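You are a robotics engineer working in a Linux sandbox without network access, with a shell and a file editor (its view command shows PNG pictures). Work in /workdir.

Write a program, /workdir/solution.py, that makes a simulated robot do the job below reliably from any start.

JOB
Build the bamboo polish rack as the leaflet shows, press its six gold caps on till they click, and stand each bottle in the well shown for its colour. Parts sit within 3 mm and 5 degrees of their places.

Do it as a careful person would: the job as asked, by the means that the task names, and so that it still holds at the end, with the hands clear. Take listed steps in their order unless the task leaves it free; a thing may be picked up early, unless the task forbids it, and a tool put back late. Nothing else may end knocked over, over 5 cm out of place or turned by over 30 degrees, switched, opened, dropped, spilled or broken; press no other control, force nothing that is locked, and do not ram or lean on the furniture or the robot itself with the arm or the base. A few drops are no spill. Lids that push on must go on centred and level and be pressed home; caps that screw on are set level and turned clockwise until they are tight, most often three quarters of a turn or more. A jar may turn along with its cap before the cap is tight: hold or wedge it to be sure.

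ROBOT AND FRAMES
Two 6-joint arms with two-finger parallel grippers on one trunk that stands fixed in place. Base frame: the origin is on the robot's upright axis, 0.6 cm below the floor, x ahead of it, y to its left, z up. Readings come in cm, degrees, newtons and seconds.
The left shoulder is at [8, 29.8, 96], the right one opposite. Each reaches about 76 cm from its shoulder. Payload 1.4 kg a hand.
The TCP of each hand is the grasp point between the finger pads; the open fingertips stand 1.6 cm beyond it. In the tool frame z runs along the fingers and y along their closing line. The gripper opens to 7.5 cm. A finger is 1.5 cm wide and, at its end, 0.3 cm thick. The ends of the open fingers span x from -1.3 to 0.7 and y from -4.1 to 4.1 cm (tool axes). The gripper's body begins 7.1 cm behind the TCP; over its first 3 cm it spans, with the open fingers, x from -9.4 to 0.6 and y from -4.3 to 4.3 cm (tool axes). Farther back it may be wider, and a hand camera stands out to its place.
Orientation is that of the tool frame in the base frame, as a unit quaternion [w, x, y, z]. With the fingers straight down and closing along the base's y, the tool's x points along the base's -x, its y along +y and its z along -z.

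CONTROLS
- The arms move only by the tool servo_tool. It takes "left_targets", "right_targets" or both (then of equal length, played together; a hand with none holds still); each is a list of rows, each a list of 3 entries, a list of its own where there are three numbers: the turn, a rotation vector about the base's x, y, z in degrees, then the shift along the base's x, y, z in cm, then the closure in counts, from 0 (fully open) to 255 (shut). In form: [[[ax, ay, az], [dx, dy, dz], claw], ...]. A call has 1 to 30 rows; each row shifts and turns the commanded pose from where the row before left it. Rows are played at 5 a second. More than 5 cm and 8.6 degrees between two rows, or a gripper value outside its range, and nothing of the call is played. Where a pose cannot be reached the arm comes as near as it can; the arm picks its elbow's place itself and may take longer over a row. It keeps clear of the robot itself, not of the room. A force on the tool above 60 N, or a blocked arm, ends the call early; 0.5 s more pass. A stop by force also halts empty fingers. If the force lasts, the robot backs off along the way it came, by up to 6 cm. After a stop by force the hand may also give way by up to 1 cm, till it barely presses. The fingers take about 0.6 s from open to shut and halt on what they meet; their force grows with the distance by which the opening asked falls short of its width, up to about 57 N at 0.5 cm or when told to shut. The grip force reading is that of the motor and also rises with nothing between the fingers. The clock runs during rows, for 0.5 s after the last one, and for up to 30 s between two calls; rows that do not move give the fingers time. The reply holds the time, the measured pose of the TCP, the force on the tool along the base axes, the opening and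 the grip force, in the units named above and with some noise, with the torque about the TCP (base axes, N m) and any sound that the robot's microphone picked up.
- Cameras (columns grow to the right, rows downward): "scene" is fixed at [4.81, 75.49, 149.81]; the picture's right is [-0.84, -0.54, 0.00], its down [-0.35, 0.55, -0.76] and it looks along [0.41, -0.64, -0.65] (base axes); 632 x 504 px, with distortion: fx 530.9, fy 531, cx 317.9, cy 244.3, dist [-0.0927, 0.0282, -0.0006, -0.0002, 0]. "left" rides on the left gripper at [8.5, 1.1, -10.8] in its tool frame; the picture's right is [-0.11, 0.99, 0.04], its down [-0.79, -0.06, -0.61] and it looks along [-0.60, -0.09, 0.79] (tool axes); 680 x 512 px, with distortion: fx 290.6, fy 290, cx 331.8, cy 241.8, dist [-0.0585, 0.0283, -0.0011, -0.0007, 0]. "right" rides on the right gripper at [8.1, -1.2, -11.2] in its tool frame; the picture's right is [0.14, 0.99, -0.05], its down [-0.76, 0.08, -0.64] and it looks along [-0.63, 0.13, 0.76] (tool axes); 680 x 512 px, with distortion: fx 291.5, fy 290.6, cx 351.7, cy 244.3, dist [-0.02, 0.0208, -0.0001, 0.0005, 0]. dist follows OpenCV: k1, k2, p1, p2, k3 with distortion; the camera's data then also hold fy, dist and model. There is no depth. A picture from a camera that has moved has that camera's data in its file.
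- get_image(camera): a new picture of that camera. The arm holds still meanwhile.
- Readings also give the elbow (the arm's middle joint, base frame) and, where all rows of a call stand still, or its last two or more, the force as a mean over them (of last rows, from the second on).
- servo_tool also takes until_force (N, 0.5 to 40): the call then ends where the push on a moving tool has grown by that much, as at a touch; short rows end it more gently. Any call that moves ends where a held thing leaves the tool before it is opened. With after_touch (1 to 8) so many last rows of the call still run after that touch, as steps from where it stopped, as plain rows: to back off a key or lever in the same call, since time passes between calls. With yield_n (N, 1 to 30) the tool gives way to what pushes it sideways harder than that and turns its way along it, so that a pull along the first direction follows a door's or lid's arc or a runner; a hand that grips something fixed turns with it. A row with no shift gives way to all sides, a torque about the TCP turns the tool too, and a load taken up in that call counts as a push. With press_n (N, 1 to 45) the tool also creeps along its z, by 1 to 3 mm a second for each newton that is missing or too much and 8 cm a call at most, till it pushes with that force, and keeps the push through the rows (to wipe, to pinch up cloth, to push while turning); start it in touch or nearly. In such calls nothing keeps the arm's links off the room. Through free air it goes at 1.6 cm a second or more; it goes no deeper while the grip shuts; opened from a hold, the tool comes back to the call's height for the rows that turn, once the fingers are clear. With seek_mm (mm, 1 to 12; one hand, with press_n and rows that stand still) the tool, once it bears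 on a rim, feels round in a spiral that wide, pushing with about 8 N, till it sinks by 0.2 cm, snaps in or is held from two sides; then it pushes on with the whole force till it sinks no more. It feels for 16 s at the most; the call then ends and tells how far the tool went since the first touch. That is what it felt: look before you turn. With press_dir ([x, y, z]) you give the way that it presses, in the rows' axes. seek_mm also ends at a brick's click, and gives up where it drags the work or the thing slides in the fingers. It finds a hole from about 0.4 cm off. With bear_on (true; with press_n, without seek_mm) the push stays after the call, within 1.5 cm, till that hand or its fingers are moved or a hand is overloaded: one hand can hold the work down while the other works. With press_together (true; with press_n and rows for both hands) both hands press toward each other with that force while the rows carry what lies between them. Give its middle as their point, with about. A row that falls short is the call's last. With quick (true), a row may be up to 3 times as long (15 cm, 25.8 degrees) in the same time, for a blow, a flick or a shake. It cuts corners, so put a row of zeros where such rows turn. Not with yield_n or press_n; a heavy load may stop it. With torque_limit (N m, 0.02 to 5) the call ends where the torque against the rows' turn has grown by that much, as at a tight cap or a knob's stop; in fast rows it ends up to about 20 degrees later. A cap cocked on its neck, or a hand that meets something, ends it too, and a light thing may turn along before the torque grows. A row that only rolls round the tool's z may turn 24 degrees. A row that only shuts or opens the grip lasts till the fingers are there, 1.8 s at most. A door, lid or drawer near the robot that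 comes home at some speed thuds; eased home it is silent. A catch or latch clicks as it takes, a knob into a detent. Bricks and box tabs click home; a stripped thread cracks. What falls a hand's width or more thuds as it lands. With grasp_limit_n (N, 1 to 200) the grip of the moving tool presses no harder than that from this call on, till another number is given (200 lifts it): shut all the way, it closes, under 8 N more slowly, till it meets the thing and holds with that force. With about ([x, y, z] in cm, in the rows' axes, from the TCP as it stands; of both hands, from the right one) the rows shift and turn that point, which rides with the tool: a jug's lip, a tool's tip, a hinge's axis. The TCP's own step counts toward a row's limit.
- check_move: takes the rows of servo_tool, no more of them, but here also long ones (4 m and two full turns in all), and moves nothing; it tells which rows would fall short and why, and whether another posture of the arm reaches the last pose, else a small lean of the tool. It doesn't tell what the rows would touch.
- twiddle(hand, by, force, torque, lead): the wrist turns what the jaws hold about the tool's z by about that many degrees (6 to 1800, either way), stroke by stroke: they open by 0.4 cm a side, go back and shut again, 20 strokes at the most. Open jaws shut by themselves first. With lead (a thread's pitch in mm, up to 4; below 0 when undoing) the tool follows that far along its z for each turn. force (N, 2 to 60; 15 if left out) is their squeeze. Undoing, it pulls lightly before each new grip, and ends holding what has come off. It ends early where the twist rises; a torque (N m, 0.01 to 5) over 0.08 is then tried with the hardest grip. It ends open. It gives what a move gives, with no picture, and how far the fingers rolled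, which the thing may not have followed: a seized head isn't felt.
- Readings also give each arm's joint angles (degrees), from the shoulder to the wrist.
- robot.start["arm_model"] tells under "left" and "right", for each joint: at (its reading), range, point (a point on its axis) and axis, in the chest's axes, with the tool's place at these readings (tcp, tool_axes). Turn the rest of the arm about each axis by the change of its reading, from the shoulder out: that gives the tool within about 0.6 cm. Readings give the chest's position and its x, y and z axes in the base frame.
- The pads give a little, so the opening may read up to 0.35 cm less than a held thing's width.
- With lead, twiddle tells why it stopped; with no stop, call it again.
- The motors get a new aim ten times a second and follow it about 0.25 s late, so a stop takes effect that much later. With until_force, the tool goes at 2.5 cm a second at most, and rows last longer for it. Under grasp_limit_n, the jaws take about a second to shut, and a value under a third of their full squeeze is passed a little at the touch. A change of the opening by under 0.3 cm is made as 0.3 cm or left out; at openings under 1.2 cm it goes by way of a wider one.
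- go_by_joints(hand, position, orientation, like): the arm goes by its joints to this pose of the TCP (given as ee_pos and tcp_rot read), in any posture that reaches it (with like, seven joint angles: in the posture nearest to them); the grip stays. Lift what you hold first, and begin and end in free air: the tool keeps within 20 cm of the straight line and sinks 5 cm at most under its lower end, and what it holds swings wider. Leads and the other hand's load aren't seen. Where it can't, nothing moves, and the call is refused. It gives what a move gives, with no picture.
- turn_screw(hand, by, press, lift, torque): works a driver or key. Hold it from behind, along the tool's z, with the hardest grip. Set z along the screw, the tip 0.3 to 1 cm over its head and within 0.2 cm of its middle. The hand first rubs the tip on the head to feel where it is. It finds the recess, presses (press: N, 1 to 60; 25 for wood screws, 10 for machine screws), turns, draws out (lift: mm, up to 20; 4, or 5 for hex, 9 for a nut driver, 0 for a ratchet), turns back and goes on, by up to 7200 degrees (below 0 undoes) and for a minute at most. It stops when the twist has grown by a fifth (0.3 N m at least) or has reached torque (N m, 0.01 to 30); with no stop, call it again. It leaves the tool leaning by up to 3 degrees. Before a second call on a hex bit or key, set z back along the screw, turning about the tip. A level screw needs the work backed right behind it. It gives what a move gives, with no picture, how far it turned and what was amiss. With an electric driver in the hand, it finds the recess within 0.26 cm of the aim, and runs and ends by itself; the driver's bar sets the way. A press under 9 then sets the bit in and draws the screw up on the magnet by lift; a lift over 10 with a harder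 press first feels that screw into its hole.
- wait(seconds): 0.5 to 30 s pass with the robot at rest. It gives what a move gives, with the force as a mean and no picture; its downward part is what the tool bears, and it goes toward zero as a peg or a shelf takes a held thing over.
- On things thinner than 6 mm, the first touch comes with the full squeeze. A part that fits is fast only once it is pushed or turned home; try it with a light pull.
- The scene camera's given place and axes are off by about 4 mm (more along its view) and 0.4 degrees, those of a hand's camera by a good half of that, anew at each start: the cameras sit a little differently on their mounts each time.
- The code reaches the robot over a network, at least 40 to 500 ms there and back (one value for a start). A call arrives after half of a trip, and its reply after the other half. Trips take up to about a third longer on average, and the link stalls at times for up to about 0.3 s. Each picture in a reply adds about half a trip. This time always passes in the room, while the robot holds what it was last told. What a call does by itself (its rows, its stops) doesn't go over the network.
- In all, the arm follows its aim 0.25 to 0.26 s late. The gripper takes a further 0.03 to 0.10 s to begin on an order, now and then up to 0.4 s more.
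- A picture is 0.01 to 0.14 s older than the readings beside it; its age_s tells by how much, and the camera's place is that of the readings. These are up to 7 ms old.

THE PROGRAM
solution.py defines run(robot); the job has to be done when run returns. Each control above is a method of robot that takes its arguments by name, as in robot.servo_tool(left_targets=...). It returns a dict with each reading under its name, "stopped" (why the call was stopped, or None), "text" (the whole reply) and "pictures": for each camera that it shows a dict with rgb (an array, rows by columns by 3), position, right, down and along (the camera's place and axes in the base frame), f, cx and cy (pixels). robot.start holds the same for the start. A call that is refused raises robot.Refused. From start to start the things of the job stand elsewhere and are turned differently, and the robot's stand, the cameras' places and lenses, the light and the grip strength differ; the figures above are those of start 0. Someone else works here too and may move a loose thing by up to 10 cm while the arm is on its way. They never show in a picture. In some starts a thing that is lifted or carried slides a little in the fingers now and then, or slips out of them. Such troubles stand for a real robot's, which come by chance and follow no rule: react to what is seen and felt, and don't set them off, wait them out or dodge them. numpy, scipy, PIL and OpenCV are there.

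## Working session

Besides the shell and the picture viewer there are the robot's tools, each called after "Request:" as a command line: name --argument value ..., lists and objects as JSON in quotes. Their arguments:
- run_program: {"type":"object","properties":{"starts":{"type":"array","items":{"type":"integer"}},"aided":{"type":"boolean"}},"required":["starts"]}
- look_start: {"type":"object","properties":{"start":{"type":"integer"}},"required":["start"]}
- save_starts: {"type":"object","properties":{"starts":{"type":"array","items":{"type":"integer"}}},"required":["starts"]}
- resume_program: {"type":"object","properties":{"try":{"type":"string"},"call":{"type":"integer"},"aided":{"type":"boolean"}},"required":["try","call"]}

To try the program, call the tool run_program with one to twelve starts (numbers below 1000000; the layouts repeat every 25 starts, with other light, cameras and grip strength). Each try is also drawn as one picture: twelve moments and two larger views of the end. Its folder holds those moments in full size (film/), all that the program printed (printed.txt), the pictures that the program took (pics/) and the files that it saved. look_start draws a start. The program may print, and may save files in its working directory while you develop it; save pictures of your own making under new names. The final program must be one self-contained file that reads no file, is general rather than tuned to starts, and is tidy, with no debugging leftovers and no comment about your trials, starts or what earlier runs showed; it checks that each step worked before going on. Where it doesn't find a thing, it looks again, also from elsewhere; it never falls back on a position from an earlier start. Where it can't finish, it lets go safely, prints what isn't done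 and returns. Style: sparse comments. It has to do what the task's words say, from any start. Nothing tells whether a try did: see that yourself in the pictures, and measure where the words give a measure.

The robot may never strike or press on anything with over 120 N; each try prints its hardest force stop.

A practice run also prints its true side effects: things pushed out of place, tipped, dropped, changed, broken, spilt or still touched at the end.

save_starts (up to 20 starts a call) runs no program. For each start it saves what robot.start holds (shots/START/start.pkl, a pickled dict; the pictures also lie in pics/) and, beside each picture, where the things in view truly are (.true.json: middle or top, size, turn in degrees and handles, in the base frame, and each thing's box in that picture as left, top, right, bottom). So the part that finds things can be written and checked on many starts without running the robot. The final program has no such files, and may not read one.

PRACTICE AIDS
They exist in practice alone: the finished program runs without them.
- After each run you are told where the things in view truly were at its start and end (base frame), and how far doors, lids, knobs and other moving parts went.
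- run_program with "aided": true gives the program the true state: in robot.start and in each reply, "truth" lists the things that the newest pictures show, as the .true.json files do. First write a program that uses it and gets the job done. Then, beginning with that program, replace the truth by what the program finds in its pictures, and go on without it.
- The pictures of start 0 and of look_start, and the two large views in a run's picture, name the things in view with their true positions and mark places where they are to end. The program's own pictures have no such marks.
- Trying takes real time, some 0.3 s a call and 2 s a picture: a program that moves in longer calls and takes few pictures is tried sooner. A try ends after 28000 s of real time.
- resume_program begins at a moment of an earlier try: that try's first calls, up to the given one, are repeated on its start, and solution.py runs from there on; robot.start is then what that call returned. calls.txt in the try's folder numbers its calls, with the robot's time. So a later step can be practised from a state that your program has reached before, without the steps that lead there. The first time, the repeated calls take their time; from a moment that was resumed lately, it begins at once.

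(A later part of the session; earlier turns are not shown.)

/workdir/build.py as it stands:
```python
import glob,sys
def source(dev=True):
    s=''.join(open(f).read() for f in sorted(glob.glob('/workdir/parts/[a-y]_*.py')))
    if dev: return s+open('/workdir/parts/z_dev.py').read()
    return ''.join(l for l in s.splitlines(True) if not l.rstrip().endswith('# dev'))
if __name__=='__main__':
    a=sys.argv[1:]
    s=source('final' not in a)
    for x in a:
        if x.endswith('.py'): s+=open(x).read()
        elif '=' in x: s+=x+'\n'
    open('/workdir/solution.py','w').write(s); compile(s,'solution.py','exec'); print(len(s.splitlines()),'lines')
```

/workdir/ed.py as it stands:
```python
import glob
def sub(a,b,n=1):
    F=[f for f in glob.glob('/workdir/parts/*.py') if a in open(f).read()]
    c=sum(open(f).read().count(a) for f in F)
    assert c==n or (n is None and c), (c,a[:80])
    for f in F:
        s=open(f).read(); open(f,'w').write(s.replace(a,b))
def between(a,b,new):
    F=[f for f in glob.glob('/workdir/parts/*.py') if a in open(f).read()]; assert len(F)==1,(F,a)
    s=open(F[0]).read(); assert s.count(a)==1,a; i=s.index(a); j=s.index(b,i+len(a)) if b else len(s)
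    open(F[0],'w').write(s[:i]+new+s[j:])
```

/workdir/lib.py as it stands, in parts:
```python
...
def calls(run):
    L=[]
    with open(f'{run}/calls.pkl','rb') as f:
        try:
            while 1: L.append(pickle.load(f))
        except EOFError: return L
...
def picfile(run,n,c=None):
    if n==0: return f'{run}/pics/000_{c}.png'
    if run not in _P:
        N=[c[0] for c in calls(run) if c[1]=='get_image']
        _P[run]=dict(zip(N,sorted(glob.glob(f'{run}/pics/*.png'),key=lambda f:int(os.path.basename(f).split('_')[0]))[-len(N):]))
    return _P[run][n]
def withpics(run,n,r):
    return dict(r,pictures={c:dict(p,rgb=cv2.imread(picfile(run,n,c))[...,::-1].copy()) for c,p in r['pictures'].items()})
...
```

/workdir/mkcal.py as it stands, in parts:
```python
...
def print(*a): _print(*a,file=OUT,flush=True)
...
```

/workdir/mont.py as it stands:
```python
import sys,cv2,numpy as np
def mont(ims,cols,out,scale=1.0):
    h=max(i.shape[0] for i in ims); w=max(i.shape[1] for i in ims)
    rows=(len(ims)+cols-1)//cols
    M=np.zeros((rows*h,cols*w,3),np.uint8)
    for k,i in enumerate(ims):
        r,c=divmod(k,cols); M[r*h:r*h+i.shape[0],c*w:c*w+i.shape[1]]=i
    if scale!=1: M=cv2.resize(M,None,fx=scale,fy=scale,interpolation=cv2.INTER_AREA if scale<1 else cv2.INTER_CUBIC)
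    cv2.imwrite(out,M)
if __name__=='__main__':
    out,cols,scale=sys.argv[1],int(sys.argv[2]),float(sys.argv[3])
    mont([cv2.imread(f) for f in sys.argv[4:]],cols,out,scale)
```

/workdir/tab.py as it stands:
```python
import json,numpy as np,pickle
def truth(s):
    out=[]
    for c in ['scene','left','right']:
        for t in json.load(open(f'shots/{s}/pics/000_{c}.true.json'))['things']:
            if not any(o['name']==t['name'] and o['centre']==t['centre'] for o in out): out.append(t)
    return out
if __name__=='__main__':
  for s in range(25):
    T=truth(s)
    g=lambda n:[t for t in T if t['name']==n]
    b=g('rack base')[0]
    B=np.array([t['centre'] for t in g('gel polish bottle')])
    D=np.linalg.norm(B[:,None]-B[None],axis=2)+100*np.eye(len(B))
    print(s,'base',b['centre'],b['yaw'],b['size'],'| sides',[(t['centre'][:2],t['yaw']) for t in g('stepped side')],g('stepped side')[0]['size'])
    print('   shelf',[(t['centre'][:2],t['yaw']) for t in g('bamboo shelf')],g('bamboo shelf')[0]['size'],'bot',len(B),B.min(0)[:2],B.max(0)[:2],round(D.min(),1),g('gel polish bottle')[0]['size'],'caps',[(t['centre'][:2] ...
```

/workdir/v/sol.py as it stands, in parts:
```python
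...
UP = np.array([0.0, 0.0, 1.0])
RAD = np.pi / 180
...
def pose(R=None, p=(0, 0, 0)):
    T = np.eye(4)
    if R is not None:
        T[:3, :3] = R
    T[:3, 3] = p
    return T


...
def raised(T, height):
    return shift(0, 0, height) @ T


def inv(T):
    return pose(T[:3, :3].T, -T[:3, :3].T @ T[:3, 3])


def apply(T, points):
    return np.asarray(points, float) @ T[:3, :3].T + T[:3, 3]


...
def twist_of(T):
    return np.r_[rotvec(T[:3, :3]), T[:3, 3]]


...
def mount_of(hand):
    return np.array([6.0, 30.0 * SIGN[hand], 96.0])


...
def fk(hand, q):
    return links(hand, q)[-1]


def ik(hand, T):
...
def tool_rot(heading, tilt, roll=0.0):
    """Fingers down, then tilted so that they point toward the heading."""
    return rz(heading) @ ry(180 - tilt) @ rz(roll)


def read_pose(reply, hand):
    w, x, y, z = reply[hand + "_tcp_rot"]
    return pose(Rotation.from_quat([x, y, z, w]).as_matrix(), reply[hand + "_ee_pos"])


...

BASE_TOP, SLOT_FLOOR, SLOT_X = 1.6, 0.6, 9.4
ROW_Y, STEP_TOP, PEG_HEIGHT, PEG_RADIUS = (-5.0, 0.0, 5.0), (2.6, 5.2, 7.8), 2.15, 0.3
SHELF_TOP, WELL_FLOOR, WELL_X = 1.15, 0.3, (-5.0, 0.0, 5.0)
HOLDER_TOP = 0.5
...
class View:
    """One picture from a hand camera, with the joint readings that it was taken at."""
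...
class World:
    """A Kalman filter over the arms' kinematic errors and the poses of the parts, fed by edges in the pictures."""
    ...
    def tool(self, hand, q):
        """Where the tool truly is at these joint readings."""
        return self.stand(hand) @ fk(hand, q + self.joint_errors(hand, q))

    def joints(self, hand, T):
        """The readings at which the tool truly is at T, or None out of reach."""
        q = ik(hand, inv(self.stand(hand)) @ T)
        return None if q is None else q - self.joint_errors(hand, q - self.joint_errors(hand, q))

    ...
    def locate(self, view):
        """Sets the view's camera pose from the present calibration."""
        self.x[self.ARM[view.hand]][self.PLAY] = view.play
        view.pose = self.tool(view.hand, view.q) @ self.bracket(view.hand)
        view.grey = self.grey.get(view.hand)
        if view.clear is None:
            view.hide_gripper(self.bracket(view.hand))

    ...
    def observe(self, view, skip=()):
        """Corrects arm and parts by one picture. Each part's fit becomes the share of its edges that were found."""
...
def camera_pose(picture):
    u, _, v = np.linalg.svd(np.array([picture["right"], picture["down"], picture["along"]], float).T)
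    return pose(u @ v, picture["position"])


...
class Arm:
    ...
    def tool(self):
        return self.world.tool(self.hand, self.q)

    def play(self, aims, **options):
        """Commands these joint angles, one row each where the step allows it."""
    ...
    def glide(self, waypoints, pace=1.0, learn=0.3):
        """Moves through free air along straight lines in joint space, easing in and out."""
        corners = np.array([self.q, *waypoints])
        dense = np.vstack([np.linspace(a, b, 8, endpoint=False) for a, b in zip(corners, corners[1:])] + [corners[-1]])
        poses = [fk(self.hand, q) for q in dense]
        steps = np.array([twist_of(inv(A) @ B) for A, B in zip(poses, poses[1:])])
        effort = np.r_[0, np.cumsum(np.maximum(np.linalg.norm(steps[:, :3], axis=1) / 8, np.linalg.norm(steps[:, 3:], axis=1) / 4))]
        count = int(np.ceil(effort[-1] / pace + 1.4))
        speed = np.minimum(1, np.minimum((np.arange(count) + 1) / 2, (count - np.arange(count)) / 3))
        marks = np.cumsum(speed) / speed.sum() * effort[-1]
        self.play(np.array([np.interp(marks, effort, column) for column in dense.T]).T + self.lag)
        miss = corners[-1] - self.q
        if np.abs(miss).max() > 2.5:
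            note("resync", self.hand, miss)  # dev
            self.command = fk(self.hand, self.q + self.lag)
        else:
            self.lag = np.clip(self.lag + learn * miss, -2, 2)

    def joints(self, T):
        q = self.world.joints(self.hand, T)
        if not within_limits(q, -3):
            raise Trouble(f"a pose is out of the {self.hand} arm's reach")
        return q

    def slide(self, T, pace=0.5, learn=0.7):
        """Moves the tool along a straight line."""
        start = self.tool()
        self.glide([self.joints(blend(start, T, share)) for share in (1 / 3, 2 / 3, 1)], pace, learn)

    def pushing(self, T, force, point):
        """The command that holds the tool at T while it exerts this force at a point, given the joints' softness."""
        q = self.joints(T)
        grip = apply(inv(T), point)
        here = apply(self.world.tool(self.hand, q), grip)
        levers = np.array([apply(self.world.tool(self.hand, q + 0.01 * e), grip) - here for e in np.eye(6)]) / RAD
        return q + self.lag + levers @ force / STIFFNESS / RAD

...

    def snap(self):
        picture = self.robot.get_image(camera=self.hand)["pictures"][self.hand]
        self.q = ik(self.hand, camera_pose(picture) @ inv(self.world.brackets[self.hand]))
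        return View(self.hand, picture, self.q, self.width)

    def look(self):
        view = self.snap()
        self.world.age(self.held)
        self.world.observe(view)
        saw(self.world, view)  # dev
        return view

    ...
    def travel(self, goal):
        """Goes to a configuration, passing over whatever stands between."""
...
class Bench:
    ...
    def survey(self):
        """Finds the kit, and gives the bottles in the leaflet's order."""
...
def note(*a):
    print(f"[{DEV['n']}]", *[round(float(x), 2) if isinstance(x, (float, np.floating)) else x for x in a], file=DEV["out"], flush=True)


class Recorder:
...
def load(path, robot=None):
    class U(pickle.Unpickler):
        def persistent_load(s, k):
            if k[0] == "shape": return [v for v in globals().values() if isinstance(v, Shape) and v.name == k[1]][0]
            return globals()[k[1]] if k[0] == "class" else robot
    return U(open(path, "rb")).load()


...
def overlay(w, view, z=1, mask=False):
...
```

```bash
cd /workdir && cat > t18.py <<'E'
from lib import *
R=[]
for s in sorted(int(x) for x in os.listdir('shots')):
    T=truth(s); g=lambda n:([t['size'] for t in T if t['name']==n]+[[0,0,0]])[0]
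    R.append([g('rack base')[0]/23.6,*g('rack base'),*g('stepped side'),*g('bamboo shelf'),*g('gel polish bottle'),*g('locking cap')])
R=np.array(sorted(R)); print(R)
b,o=load(glob.glob('runs/013_start0/state/*survey.pkl')[0])
mont([cv2.imread(picfile('runs/013_start0',n)) for n in (45,47,49,51)],2,'v/m.png')
E
python3 t18.py
```

```text
[[ 0.92 21.8  16.6   1.6   1.1  13.9   9.2  20.    4.3   1.1   2.7   2.7   6.5   1.5   1.5   1.4 ]
 [ 0.92 21.8  16.7   1.6   1.1  13.9   9.2  20.    4.3   1.1   2.7   2.7   6.5   1.5   1.5   1.4 ]
 [ 0.93 21.9  16.7   1.6   1.1  13.9   9.2  20.    4.4   1.1   2.7   2.7   6.5   1.5   1.5   1.4 ]
 [ 0.93 21.9  16.7   1.6   1.1  13.9   9.2  20.    4.4   1.1   2.7   2.7   6.5   1.5   1.5   1.4 ]
 [ 0.93 21.9  16.7   1.6   1.1  13.9   9.2  20.    4.4   1.1   2.7   2.7   6.5   1.5   1.5   1.4 ]
 [ 0.93 21.9  16.7   1.6   1.1  13.9   9.2  20.1   4.4   1.1   2.7   2.7   6.5   1.5   1.5   1.4 ]
 [ 0.93 22.   16.8   1.6   1.1  14.    9.3  20.1   4.4   1.1   2.7   2.7   6.5   1.5   1.5   1.4 ]
 [ 0.94 22.1  16.8   1.6   1.1  14.    9.3  20.2   4.4   1.1   2.7   2.7   6.5   1.5   1.5   1.4 ]
 [ 0.94 22.1  16.9   1.6   1.1  14.1   9.3  20.2   4.4   1.1   2.7   2.7   6.6   1.5   1.5   1.5 ]
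 [ 0.94 22.2  16.9   1.6   1.1  14.1   9.3  20.3   4.4   1.1   2.7   2.7   6.6   1.5   1.5   1.5 ]
 [ 0.94 22.2  16.9   1.6   1.1  14.1   9.3  20.3   4.4   1.1   2.7   2.7   6.6   1.5   1.5   1.5 ]
 [ 0.94 22.2  16.9   1.6   1.1  14.1   9.3  20.3   4.4   1.1   2.7   2.7   6.6   1.5   1.5   1.5 ]
 [ 0.94 22.2  16.9   1.6   1.1  14.1   9.3  20.3   4.4   1.1   2.7   2.7   6.6   1.5   1.5   1.5 ]
 [ 0.94 22.3  17.    1.6   1.1  14.2   9.4  20.5   4.5   1.1   2.7   2.7   6.6   1.5   1.5   1.5 ]
 [ 0.95 22.4  17.1   1.6   1.1  14.2   9.4  20.5   4.5   1.1   2.7   2.7   6.6   1.5   1.5   1.5 ]
 [ 0.95 22.4  17.1   1.6   1.1  14.2   9.4  20.5   4.5   1.1   2.7   2.7   6.6   1.5   1.5   1.5 ]
 [ 0.95 22.4  17.1   1.6   1.1  14.3   9.5  20.5   4.5   1.1   2.8   2.8   6.7   1.5   1.5   1.5 ]
 [ 0.95 22.5  17.2   1.6   1.1  14.3   9.5  20.6   4.5   1.1   2.8   2.8   6.7   1.5   1.5   1.5 ]
 [ 0.95 22.5  17.2   1.6   1.1  14.3   9.5  20.6   4.5   1.1   2.8   2.8   6.7   1.5   1.5   1.5 ]
 [ 0.95 22.5  17.2   1.6   1.1  14.3   9.5  20.6   4.5   1.1   2.8   2.8   6.7   1.5   1.5   1.5 ]
 [ 0.95 22.5  17.2   1.6   1.1  14.3   9.5  20.6   4.5   1.1   2.8   2.8   6.7   1.5   1.5   1.5 ]
 [ 0.95 22.5  17.2   1.6   1.1  14.3   9.5  20.6   4.5   1.1   2.8   2.8   6.7   1.5   1.5   1.5 ]
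 [ 0.95 22.5  17.2   1.6   1.1  14.3   9.5  20.6   4.5   1.1   2.8   2.8   6.7   1.5   1.5   1.5 ]
 [ 0.96 22.6  17.2   1.6   1.2  14.4   9.5  20.7   4.5   1.2   2.8   2.8   6.7   1.5   1.5   1.5 ]
 [ 0.96 22.7  17.3   1.6   1.2  14.4   9.6  20.8   4.5   1.2   2.8   2.8   6.7   1.5   1.5   1.5 ]
 [ 0.96 22.7  17.3   1.6   1.2  14.4   9.6  20.8   4.5   1.2   2.8   2.8   6.7   1.5   1.5   1.5 ]
 [ 0.97 22.8  17.4   1.6   1.2  14.5   9.6  20.8   4.5   1.2   2.8   2.8   6.7   1.5   1.5   1.5 ]
 [ 0.97 22.8  17.4   1.6   1.2  14.5   9.6  20.8   4.5   1.2   2.8   2.8   6.7   1.5   1.5   1.5 ]
 [ 0.97 22.8  17.4   1.6   1.2  14.5   9.6  20.9   4.5   1.2   2.8   2.8   6.8   1.5   1.5   1.5 ]
 [ 0.97 22.8  17.4   1.6   1.2  14.5   9.6  20.9   4.5   1.2   2.8   2.8   6.8   1.5   1.5   1.5 ]
 [ 0.97 22.8  17.4   1.6   1.2  14.5   9.6  20.9   4.5   1.2   2.8   2.8   6.8   1.5   1.5   1.5 ]
 [ 0.97 22.8  17.4   1.6   1.2  14.5   9.6  20.9   4.5   1.2   2.8   2.8   6.8   1.5   1.5   1.5 ]
 [ 0.97 23.   17.5   1.7   1.2  14.6   9.7  21.    4.6   1.2   2.8   2.8   6.8   1.6   1.6   1.5 ]
 [ 0.97 23.   17.5   1.7   1.2  14.6   9.7  21.1   4.6   1.2   2.8   2.8   6.8   1.6   1.6   1.5 ]
 [ 0.98 23.1  17.6   1.7   1.2  14.7   9.7  21.1   4.6   1.2   2.8   2.8   6.8   1.6   1.6   1.5 ]
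 [ 0.98 23.1  17.7   1.7   1.2  14.7   9.8  21.2   4.6   1.2   2.8   2.8   6.9   1.6   1.6   1.5 ]
 [ 1.   23.5  17.9   1.7   1.2  14.9   9.9  21.5   4.7   1.2   2.9   2.9   7.    1.6   1.6   1.5 ]]
```

View /workdir/v/m.png

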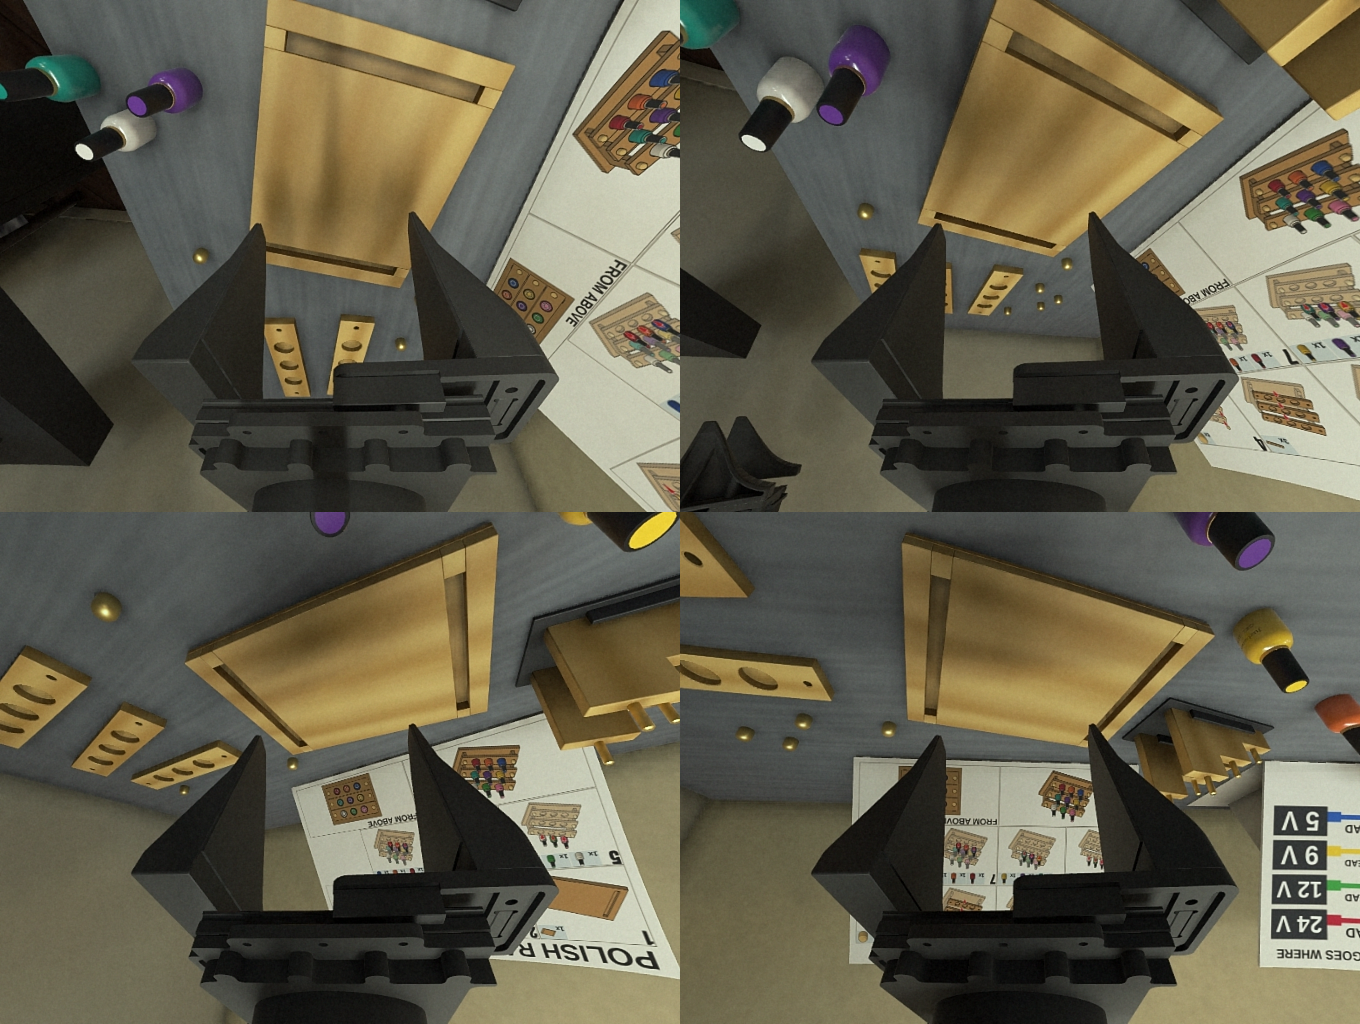

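```bash
cd /workdir && cat > t19.py <<'E'
from lib import *
run='runs/013_start0'
C={c[0]:c for c in calls(run)}
b,o=load(glob.glob(run+'/state/*survey.pkl')[0]); w=b.world
for n in (45,47,49,51):
    r=withpics(run,n,C[n][3]); p=r['pictures']['left']
    q=ik('left',camera_pose(p)@inv(w.brackets['left'])); q0=ik('left',read_pose(C[n-1][3],'left'))
    print(n,q,q-q0,len(C[n-1][2]['left_targets']))
    v=View('left',p,q,7.49); w.locate(v)
    if n==45: a=overlay(w,v)
    w.observe(v); print(b.base.fit, v.play)
    if n==45: mont([a,overlay(w,v)],2,'v/m.png')
E
python3 t19.py
```

```text
45 [-24.42  57.87  37.46  81.43   2.95  48.62] [ 0.03  0.18 -0.22  0.27 -0.02 -0.07] 11
0.12429378531073447 [ 0.02 -0.01 -0.01 -0.01  0.01 -0.  ]
47 [-14.01  29.84  89.08  43.94  19.43  42.91] [-0.07 -0.1   0.19 -0.12 -0.14  0.01] 5
0.9837837837837838 [-0.11  0.03  0.02  0.   -0.02  0.  ]
49 [-22.88  20.27 104.43  27.34   3.    -4.53] [-0.07  0.06 -0.09  0.09 -0.14 -0.03] 7
0.9128630705394191 [ 0.09  0.01  0.01 -0.01  0.04 -0.04]
51 [-31.13  32.56  83.13  45.83 -13.27 -50.05] [-0.02  0.05 -0.05  0.04 -0.1   0.05] 7
0.9434782608695652 [ 0.06 -0.    0.    0.   -0.06  0.01]
```

View /workdir/v/m.png

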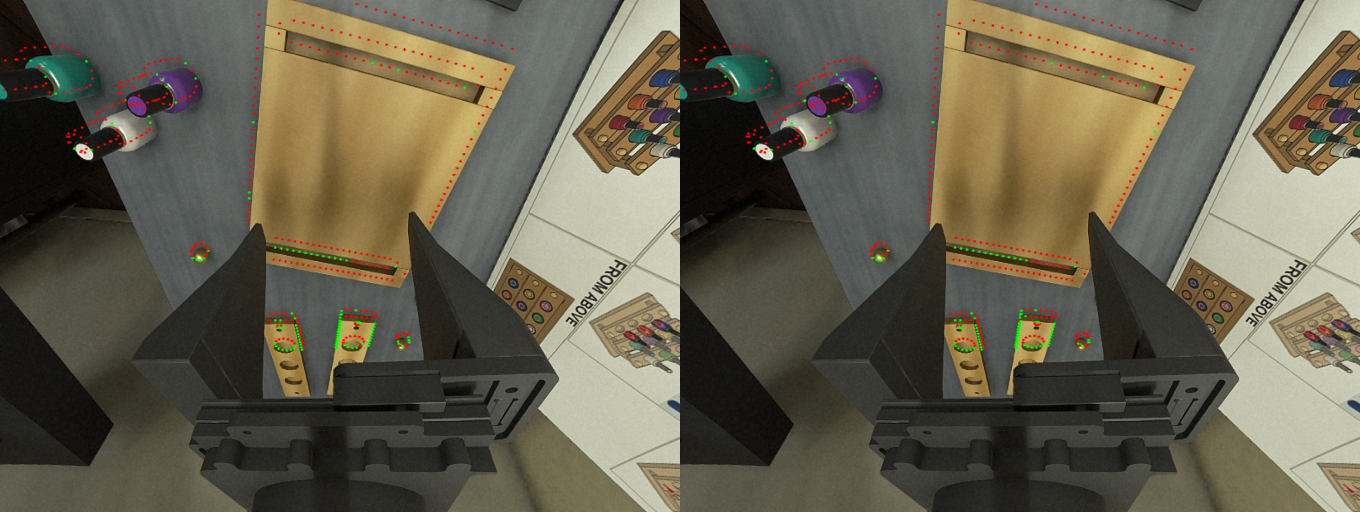

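```bash
cd /workdir && cat > t19.py <<'E'
from lib import *
run='runs/013_start0'
C={c[0]:c for c in calls(run)}
b,o=load(glob.glob(run+'/state/*survey.pkl')[0]); w=b.world
World.ARM_DOUBT[22:]=1.0
for n in (45,47):
    r=withpics(run,n,C[n][3]); p=r['pictures']['left']
    q=ik('left',camera_pose(p)@inv(w.brackets['left'])); q0=ik('left',read_pose(C[n-1][3],'left'))
    print(n,q,q-q0,len(C[n-1][2]['left_targets']), C[n-1][3]['left_joint angles'])
    v=View('left',p,q,7.49); w.locate(v)
    w.observe(v); print(b.base.fit, v.play)
print(np.array([r[0]+r[1] for r in C[44][2]['left_targets']])); print(C[44][3]['text'])
E
python3 t19.py
```

```text
45 [-24.42  57.87  37.46  81.43   2.95  48.62] [ 0.03  0.18 -0.22  0.27 -0.02 -0.07] 11 [24.4, 57.8, 0.0, 37.6, 81.2, 87.0, -48.7]
1.0 [ 0.8  -0.6   1.34 -0.1   0.15  0.01]
47 [-14.01  29.84  89.08  43.94  19.43  42.91] [-0.07 -0.1   0.19 -0.12 -0.14  0.01] 5 [14.0, 29.9, 0.0, 89.0, 43.9, 70.5, -43.0]
0.9837837837837838 [-0.16  0.02  0.09 -0.06 -0.05 -0.04]
[[-0.25 -0.08 -4.04  1.73 -0.3   0.57]
 [-0.34 -0.33 -7.75  3.63 -0.81  0.76]
 [-0.33 -0.35 -7.75  3.62 -1.15  0.3 ]
 [-0.32 -0.37 -7.75  3.53 -1.48 -0.16]
 [-0.32 -0.39 -7.75  3.35 -1.8  -0.61]
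 [-0.31 -0.41 -7.75  3.1  -2.08 -1.04]
 [-0.31 -0.43 -7.72  2.77 -2.32 -1.43]
 [-0.31 -0.45 -7.68  2.37 -2.51 -1.79]
 [-0.31 -0.47 -7.65  1.93 -2.64 -2.1 ]
 [-0.21 -0.33 -5.09  1.03 -1.8  -1.55]
 [-0.11 -0.17 -2.54  0.43 -0.91 -0.82]]
clock: 65.8
left_ee_pos: [50.55, 12.44, 89.46]
left_tcp_rot: [0.035, 0.596, 0.802, -0.019]
left_force: [-7.5, 4.2, -1.0]
left_ft_torque: [0.01, -0.05, 0.01]
left_grip_width: 7.49
left_grasp_force: 0.0
left_joint angles: [24.4, 57.8, 0.0, 37.6, 81.2, 87.0, -48.7]
left_elbow: [28.2, 19.91, 110.11]
right_ee_pos: [22.79, -29.93, 96.83]
right_tcp_rot: [-0.001, -0.001, 1.0, 0.002]
right_force: [0.4, 0.8, -0.2]
right_ft_torque: [0.02, 0.02, -0.02]
right_grip_width: 7.49
right_grasp_force: 0.0
right_joint angles: [0.1, -13.0, 0.0, 118.8, 74.4, 89.8, -0.1]
right_elbow: [1.99, -29.99, 121.69]
left joints allow a turn about the tool's z of: [70.0, -20.0]
chest position: [0.01, 0.02, 96.01]
chest axes: [[1.0, 0.0, 0.0], [0.0, 1.0, 0.0], [0.0, 0.0, 1.0]]
```

```bash
cd /workdir
python3 - <<'E'
from ed import *
sub("BASE_TOP, SLOT_FLOOR, SLOT_X = 1.6, 0.6, 9.4","BASE_TOP, SLOT_FLOOR, SLOT_X = 1.7, 0.7, 9.4")
sub("SHELF_TOP, WELL_FLOOR, WELL_X = 1.15, 0.3","SHELF_TOP, WELL_FLOOR, WELL_X = 1.2, 0.3")
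sub("        marks = np.cumsum(speed) / speed.sum() * effort[-1]\n","        marks = np.cumsum(np.r_[speed, 0]) / speed.sum() * effort[-1]\n")
between("    def snap(self):","    def look(self):",'''    def snap(self):
        """A picture taken with the arm at rest."""
        for _ in range(4):
            picture = self.robot.get_image(camera=self.hand)["pictures"][self.hand]
            before, self.q = self.q, ik(self.hand, camera_pose(picture) @ inv(self.world.brackets[self.hand]))
            if np.abs(twist_of(inv(fk(self.hand, before)) @ fk(self.hand, self.q))[3:]).max() < 0.08:
                break
            note("resnap", self.q - before)  # dev
        return View(self.hand, picture, self.q, self.width)

''')
E
cat > x_press.py <<'E'
def run(robot):
    robot = Recorder(robot, 45); b, order = load('/workdir/runs/013_start5/state/045_survey.pkl', robot); w = b.world
    arm = b.arms['left']
    for local, tilt in (((-6, 0, 1.7), 12), ((4, 2, 1.7), 25)):
        p = apply(b.base.local, np.array(local) * w.scale); o = p - mount_of('left'); h = np.arctan2(o[1], o[0]) / RAD
        R = tool_rot(h, tilt); T = pose(R, p - R @ (0, 0, 1.65))
        note('reach', np.hypot(*o[:2]), arm.joints(T))
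        arm.claw = 255; arm.travel(arm.joints(raised(T, 3))); arm.slide(raised(T, 1)); arm.slide(raised(T, .2))
        last = 0
        try:
            for F in (2, 5, 10, 20, 30, 40, 20, 0):
                aims = [arm.pushing(T, -UP * f, p) for f in np.linspace(last, F, 6)[1:]]; last = F
                arm.play(aims + aims[-1:] * 2)
                note(F, 'force', arm.reply['left_force'], 'off', twist_of(inv(T) @ arm.tool()), 'cmd', arm.command[:3, 3] - fk('left', arm.q)[:3, 3])
        except Trouble as e: note(e)
        arm.slide(raised(T, 4)); arm.look()
        note(b.base.local[:3, 3])
E
python3 build.py x_press.py; ls runs/013_start5/state; tail -3 runs/013_start5/calls.txt
```

```text
1360 lines
034_sweep.pkl
045_survey.pkl
43 64.8 s get_image
44 66.9 s servo_tool
45 67.0 s get_image
```

Request:
resume_program --try "013_start5" --call 45 --aided true

```text
start 5: the program ran to its end; ended at 112 s after 26 calls; force stops 0; side effects: none; picture: runs/014_start5/film.png
truly, at the start (base frame, cm): rack base middle [53.5, 11.1, 74.9], turned -70.0 degrees; stepped side middle [57.6, 37.4, 79.3], turned -152.0 degrees; stepped side middle [62.0, 39.6, 79.3], turned -153.0 degrees; bamboo shelf middle [40.4, -24.6, 74.7], turned -90.0 degrees; gel polish bottle middle [36.5, 17.7, 77.4], turned -104.0 degrees; gel polish bottle middle [36.9, 26.2, 77.4], turned -176.0 degrees; gel polish bottle middle [34.2, 46.8, 77.4], turned 2.0 degrees; bamboo shelf middle [51.9, -21.0, 74.7], turned -79.0 degrees; gel polish bottle middle [49.7, 52.0, 77.4], turned -6.0 degrees; gel polish bottle middle [42.0, 39.8, 77.4], turned -124.0 degrees; gel polish bottle middle [35.4, -0.9, 77.4], turned 62.0 degrees; bamboo shelf middle [59.7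, -18.7, 74.7], turned -77.0 degrees; gel polish bottle middle [33.4, 21.2, 77.4], turned 41.0 degrees; gel polish bottle middle [38.9, 32.3, 77.4], turned 87.0 degrees; gel polish bottle middle [33.8, 34.0, 77.4], turned 75.0 degrees; locking cap middle [65.2, -30.7, 74.9], turned 131.0 degrees
truly, at the end (base frame, cm): rack base middle [53.5, 11.1, 74.9], turned -70.0 degrees; stepped side middle [57.6, 37.4, 79.3], turned -152.0 degrees; stepped side middle [62.0, 39.6, 79.3], turned -153.0 degrees; bamboo shelf middle [40.4, -24.6, 74.7], turned -90.0 degrees; gel polish bottle middle [36.5, 17.7, 77.4], turned -104.0 degrees; gel polish bottle middle [36.9, 26.2, 77.4], turned -176.0 degrees; gel polish bottle middle [34.2, 46.8, 77.4], turned 2.0 degrees; bamboo shelf middle [51.9, -21.0, 74.7], turned -79.0 degrees; gel polish bottle middle [49.7, 52.0, 77.4], turned -6.0 degrees; gel polish bottle middle [42.0, 39.8, 77.4], turned -124.0 degrees; gel polish bottle middle [35.4, -0.9, 77.4], turned 62.0 degrees; bamboo shelf middle [59.7, -18.7, 74.7], turned -77.0 degrees; gel polish bottle middle [33.4, 21.2, 77.4], turned 41.0 degrees; gel polish bottle middle [38.9, 32.3, 77.4], turned 87.0 degrees; gel polish bottle middle [33.8, 34.0, 77.4], turned 75.0 degrees; locking cap middle [65.2, -30.7, 74.9], turned 131.0 degrees
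```

```bash
cd /workdir && cut -c1-250 runs/014_start5/out.txt
```

```text
[45] reach 47.67 [-16.79  52.55  74.92  38.72   0.84  -0.08]
[49] 2 force [0.4, -0.7, 2.9] off [-0.04 -0.24 -0.13 -0.04 -0.01 -0.02] cmd [-0.52  0.31 -0.98]
[50] 5 force [2.0, -1.3, 5.6] off [ 0.09 -0.15 -0.15 -0.   -0.03  0.03] cmd [-1.18  0.52 -1.89]
[51] 10 force [-2.9, 0.4, 10.5] off [ 0.35 -0.06 -0.06  0.05 -0.07  0.13] cmd [-2.35  0.9  -3.33]
[52] 20 force [0.5, -0.7, 18.9] off [ 0.49  0.03  0.03  0.2  -0.08  0.32] cmd [-4.81  1.62 -6.01]
[53] 30 force [1.4, -0.6, 27.6] off [ 0.47  0.73  0.02  0.52 -0.08  0.63] cmd [-7.31  2.36 -8.24]
[54] 40 force [0.1, 1.3, 35.9] off [ 0.6   1.63  0.12  0.93 -0.2   1.16] cmd [-9.91  3.25 -9.95]
[55] 20 force [0.4, 0.2, 19.4] off [ 0.26  0.17 -0.05  0.17 -0.13  0.33] cmd [-4.82  1.68 -6.01]
[56] 0 force [-0.2, -0.4, 1.2] off [ 0.3  -0.29 -0.17 -0.04 -0.01 -0.07] cmd [-0.06  0.17 -0.38]
[58] [53.58 11.1   0.01]
[58] reach 55.11 [-23.39  57.29  67.94  27.69   0.87  -0.27]
[62] 2 force [0.1, 0.4, 3.1] off [-0.11  0.09  0.08 -0.13 -0.01 -0.13] cmd [-0.82  0.36 -1.54]
[63] 5 force [-0.5, 0.2, 6.6] off [-0.26  0.23 -0.14 -0.05  0.01 -0.08] cmd [-1.94  0.81 -2.9 ]
[64] 10 force [1.0, 0.6, 11.4] off [-0.23  0.34 -0.15  0.06  0.03  0.03] cmd [-3.93  1.64 -4.99]
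[65] 20 force [-1.2, -0.2, 19.8] off [-0.2   0.94  0.05  0.44 -0.09  0.2 ] cmd [-7.96  3.49 -8.57]
[66] 30 force [1.6, -0.5, 26.5] off [-0.18  2.12  0.12  1.29 -0.11  0.82] cmd [-12.08   5.28 -10.72]
[67] 40 force [-0.1, -0.2, 35.7] off [ 0.01  2.46  0.16  1.55 -0.16  1.06] cmd [-16.66   7.29 -12.67]
[68] 20 force [-0.1, 0.1, 19.7] off [-0.35  0.85 -0.03  0.46  0.01  0.23] cmd [-7.99  3.39 -8.53]
[69] 0 force [-2.6, 1.0, 0.6] off [-0.42 -0.1  -0.08 -0.1   0.06 -0.22] cmd [-0.03 -0.05 -0.61]
[71] [53.58 11.11  0.01]
```

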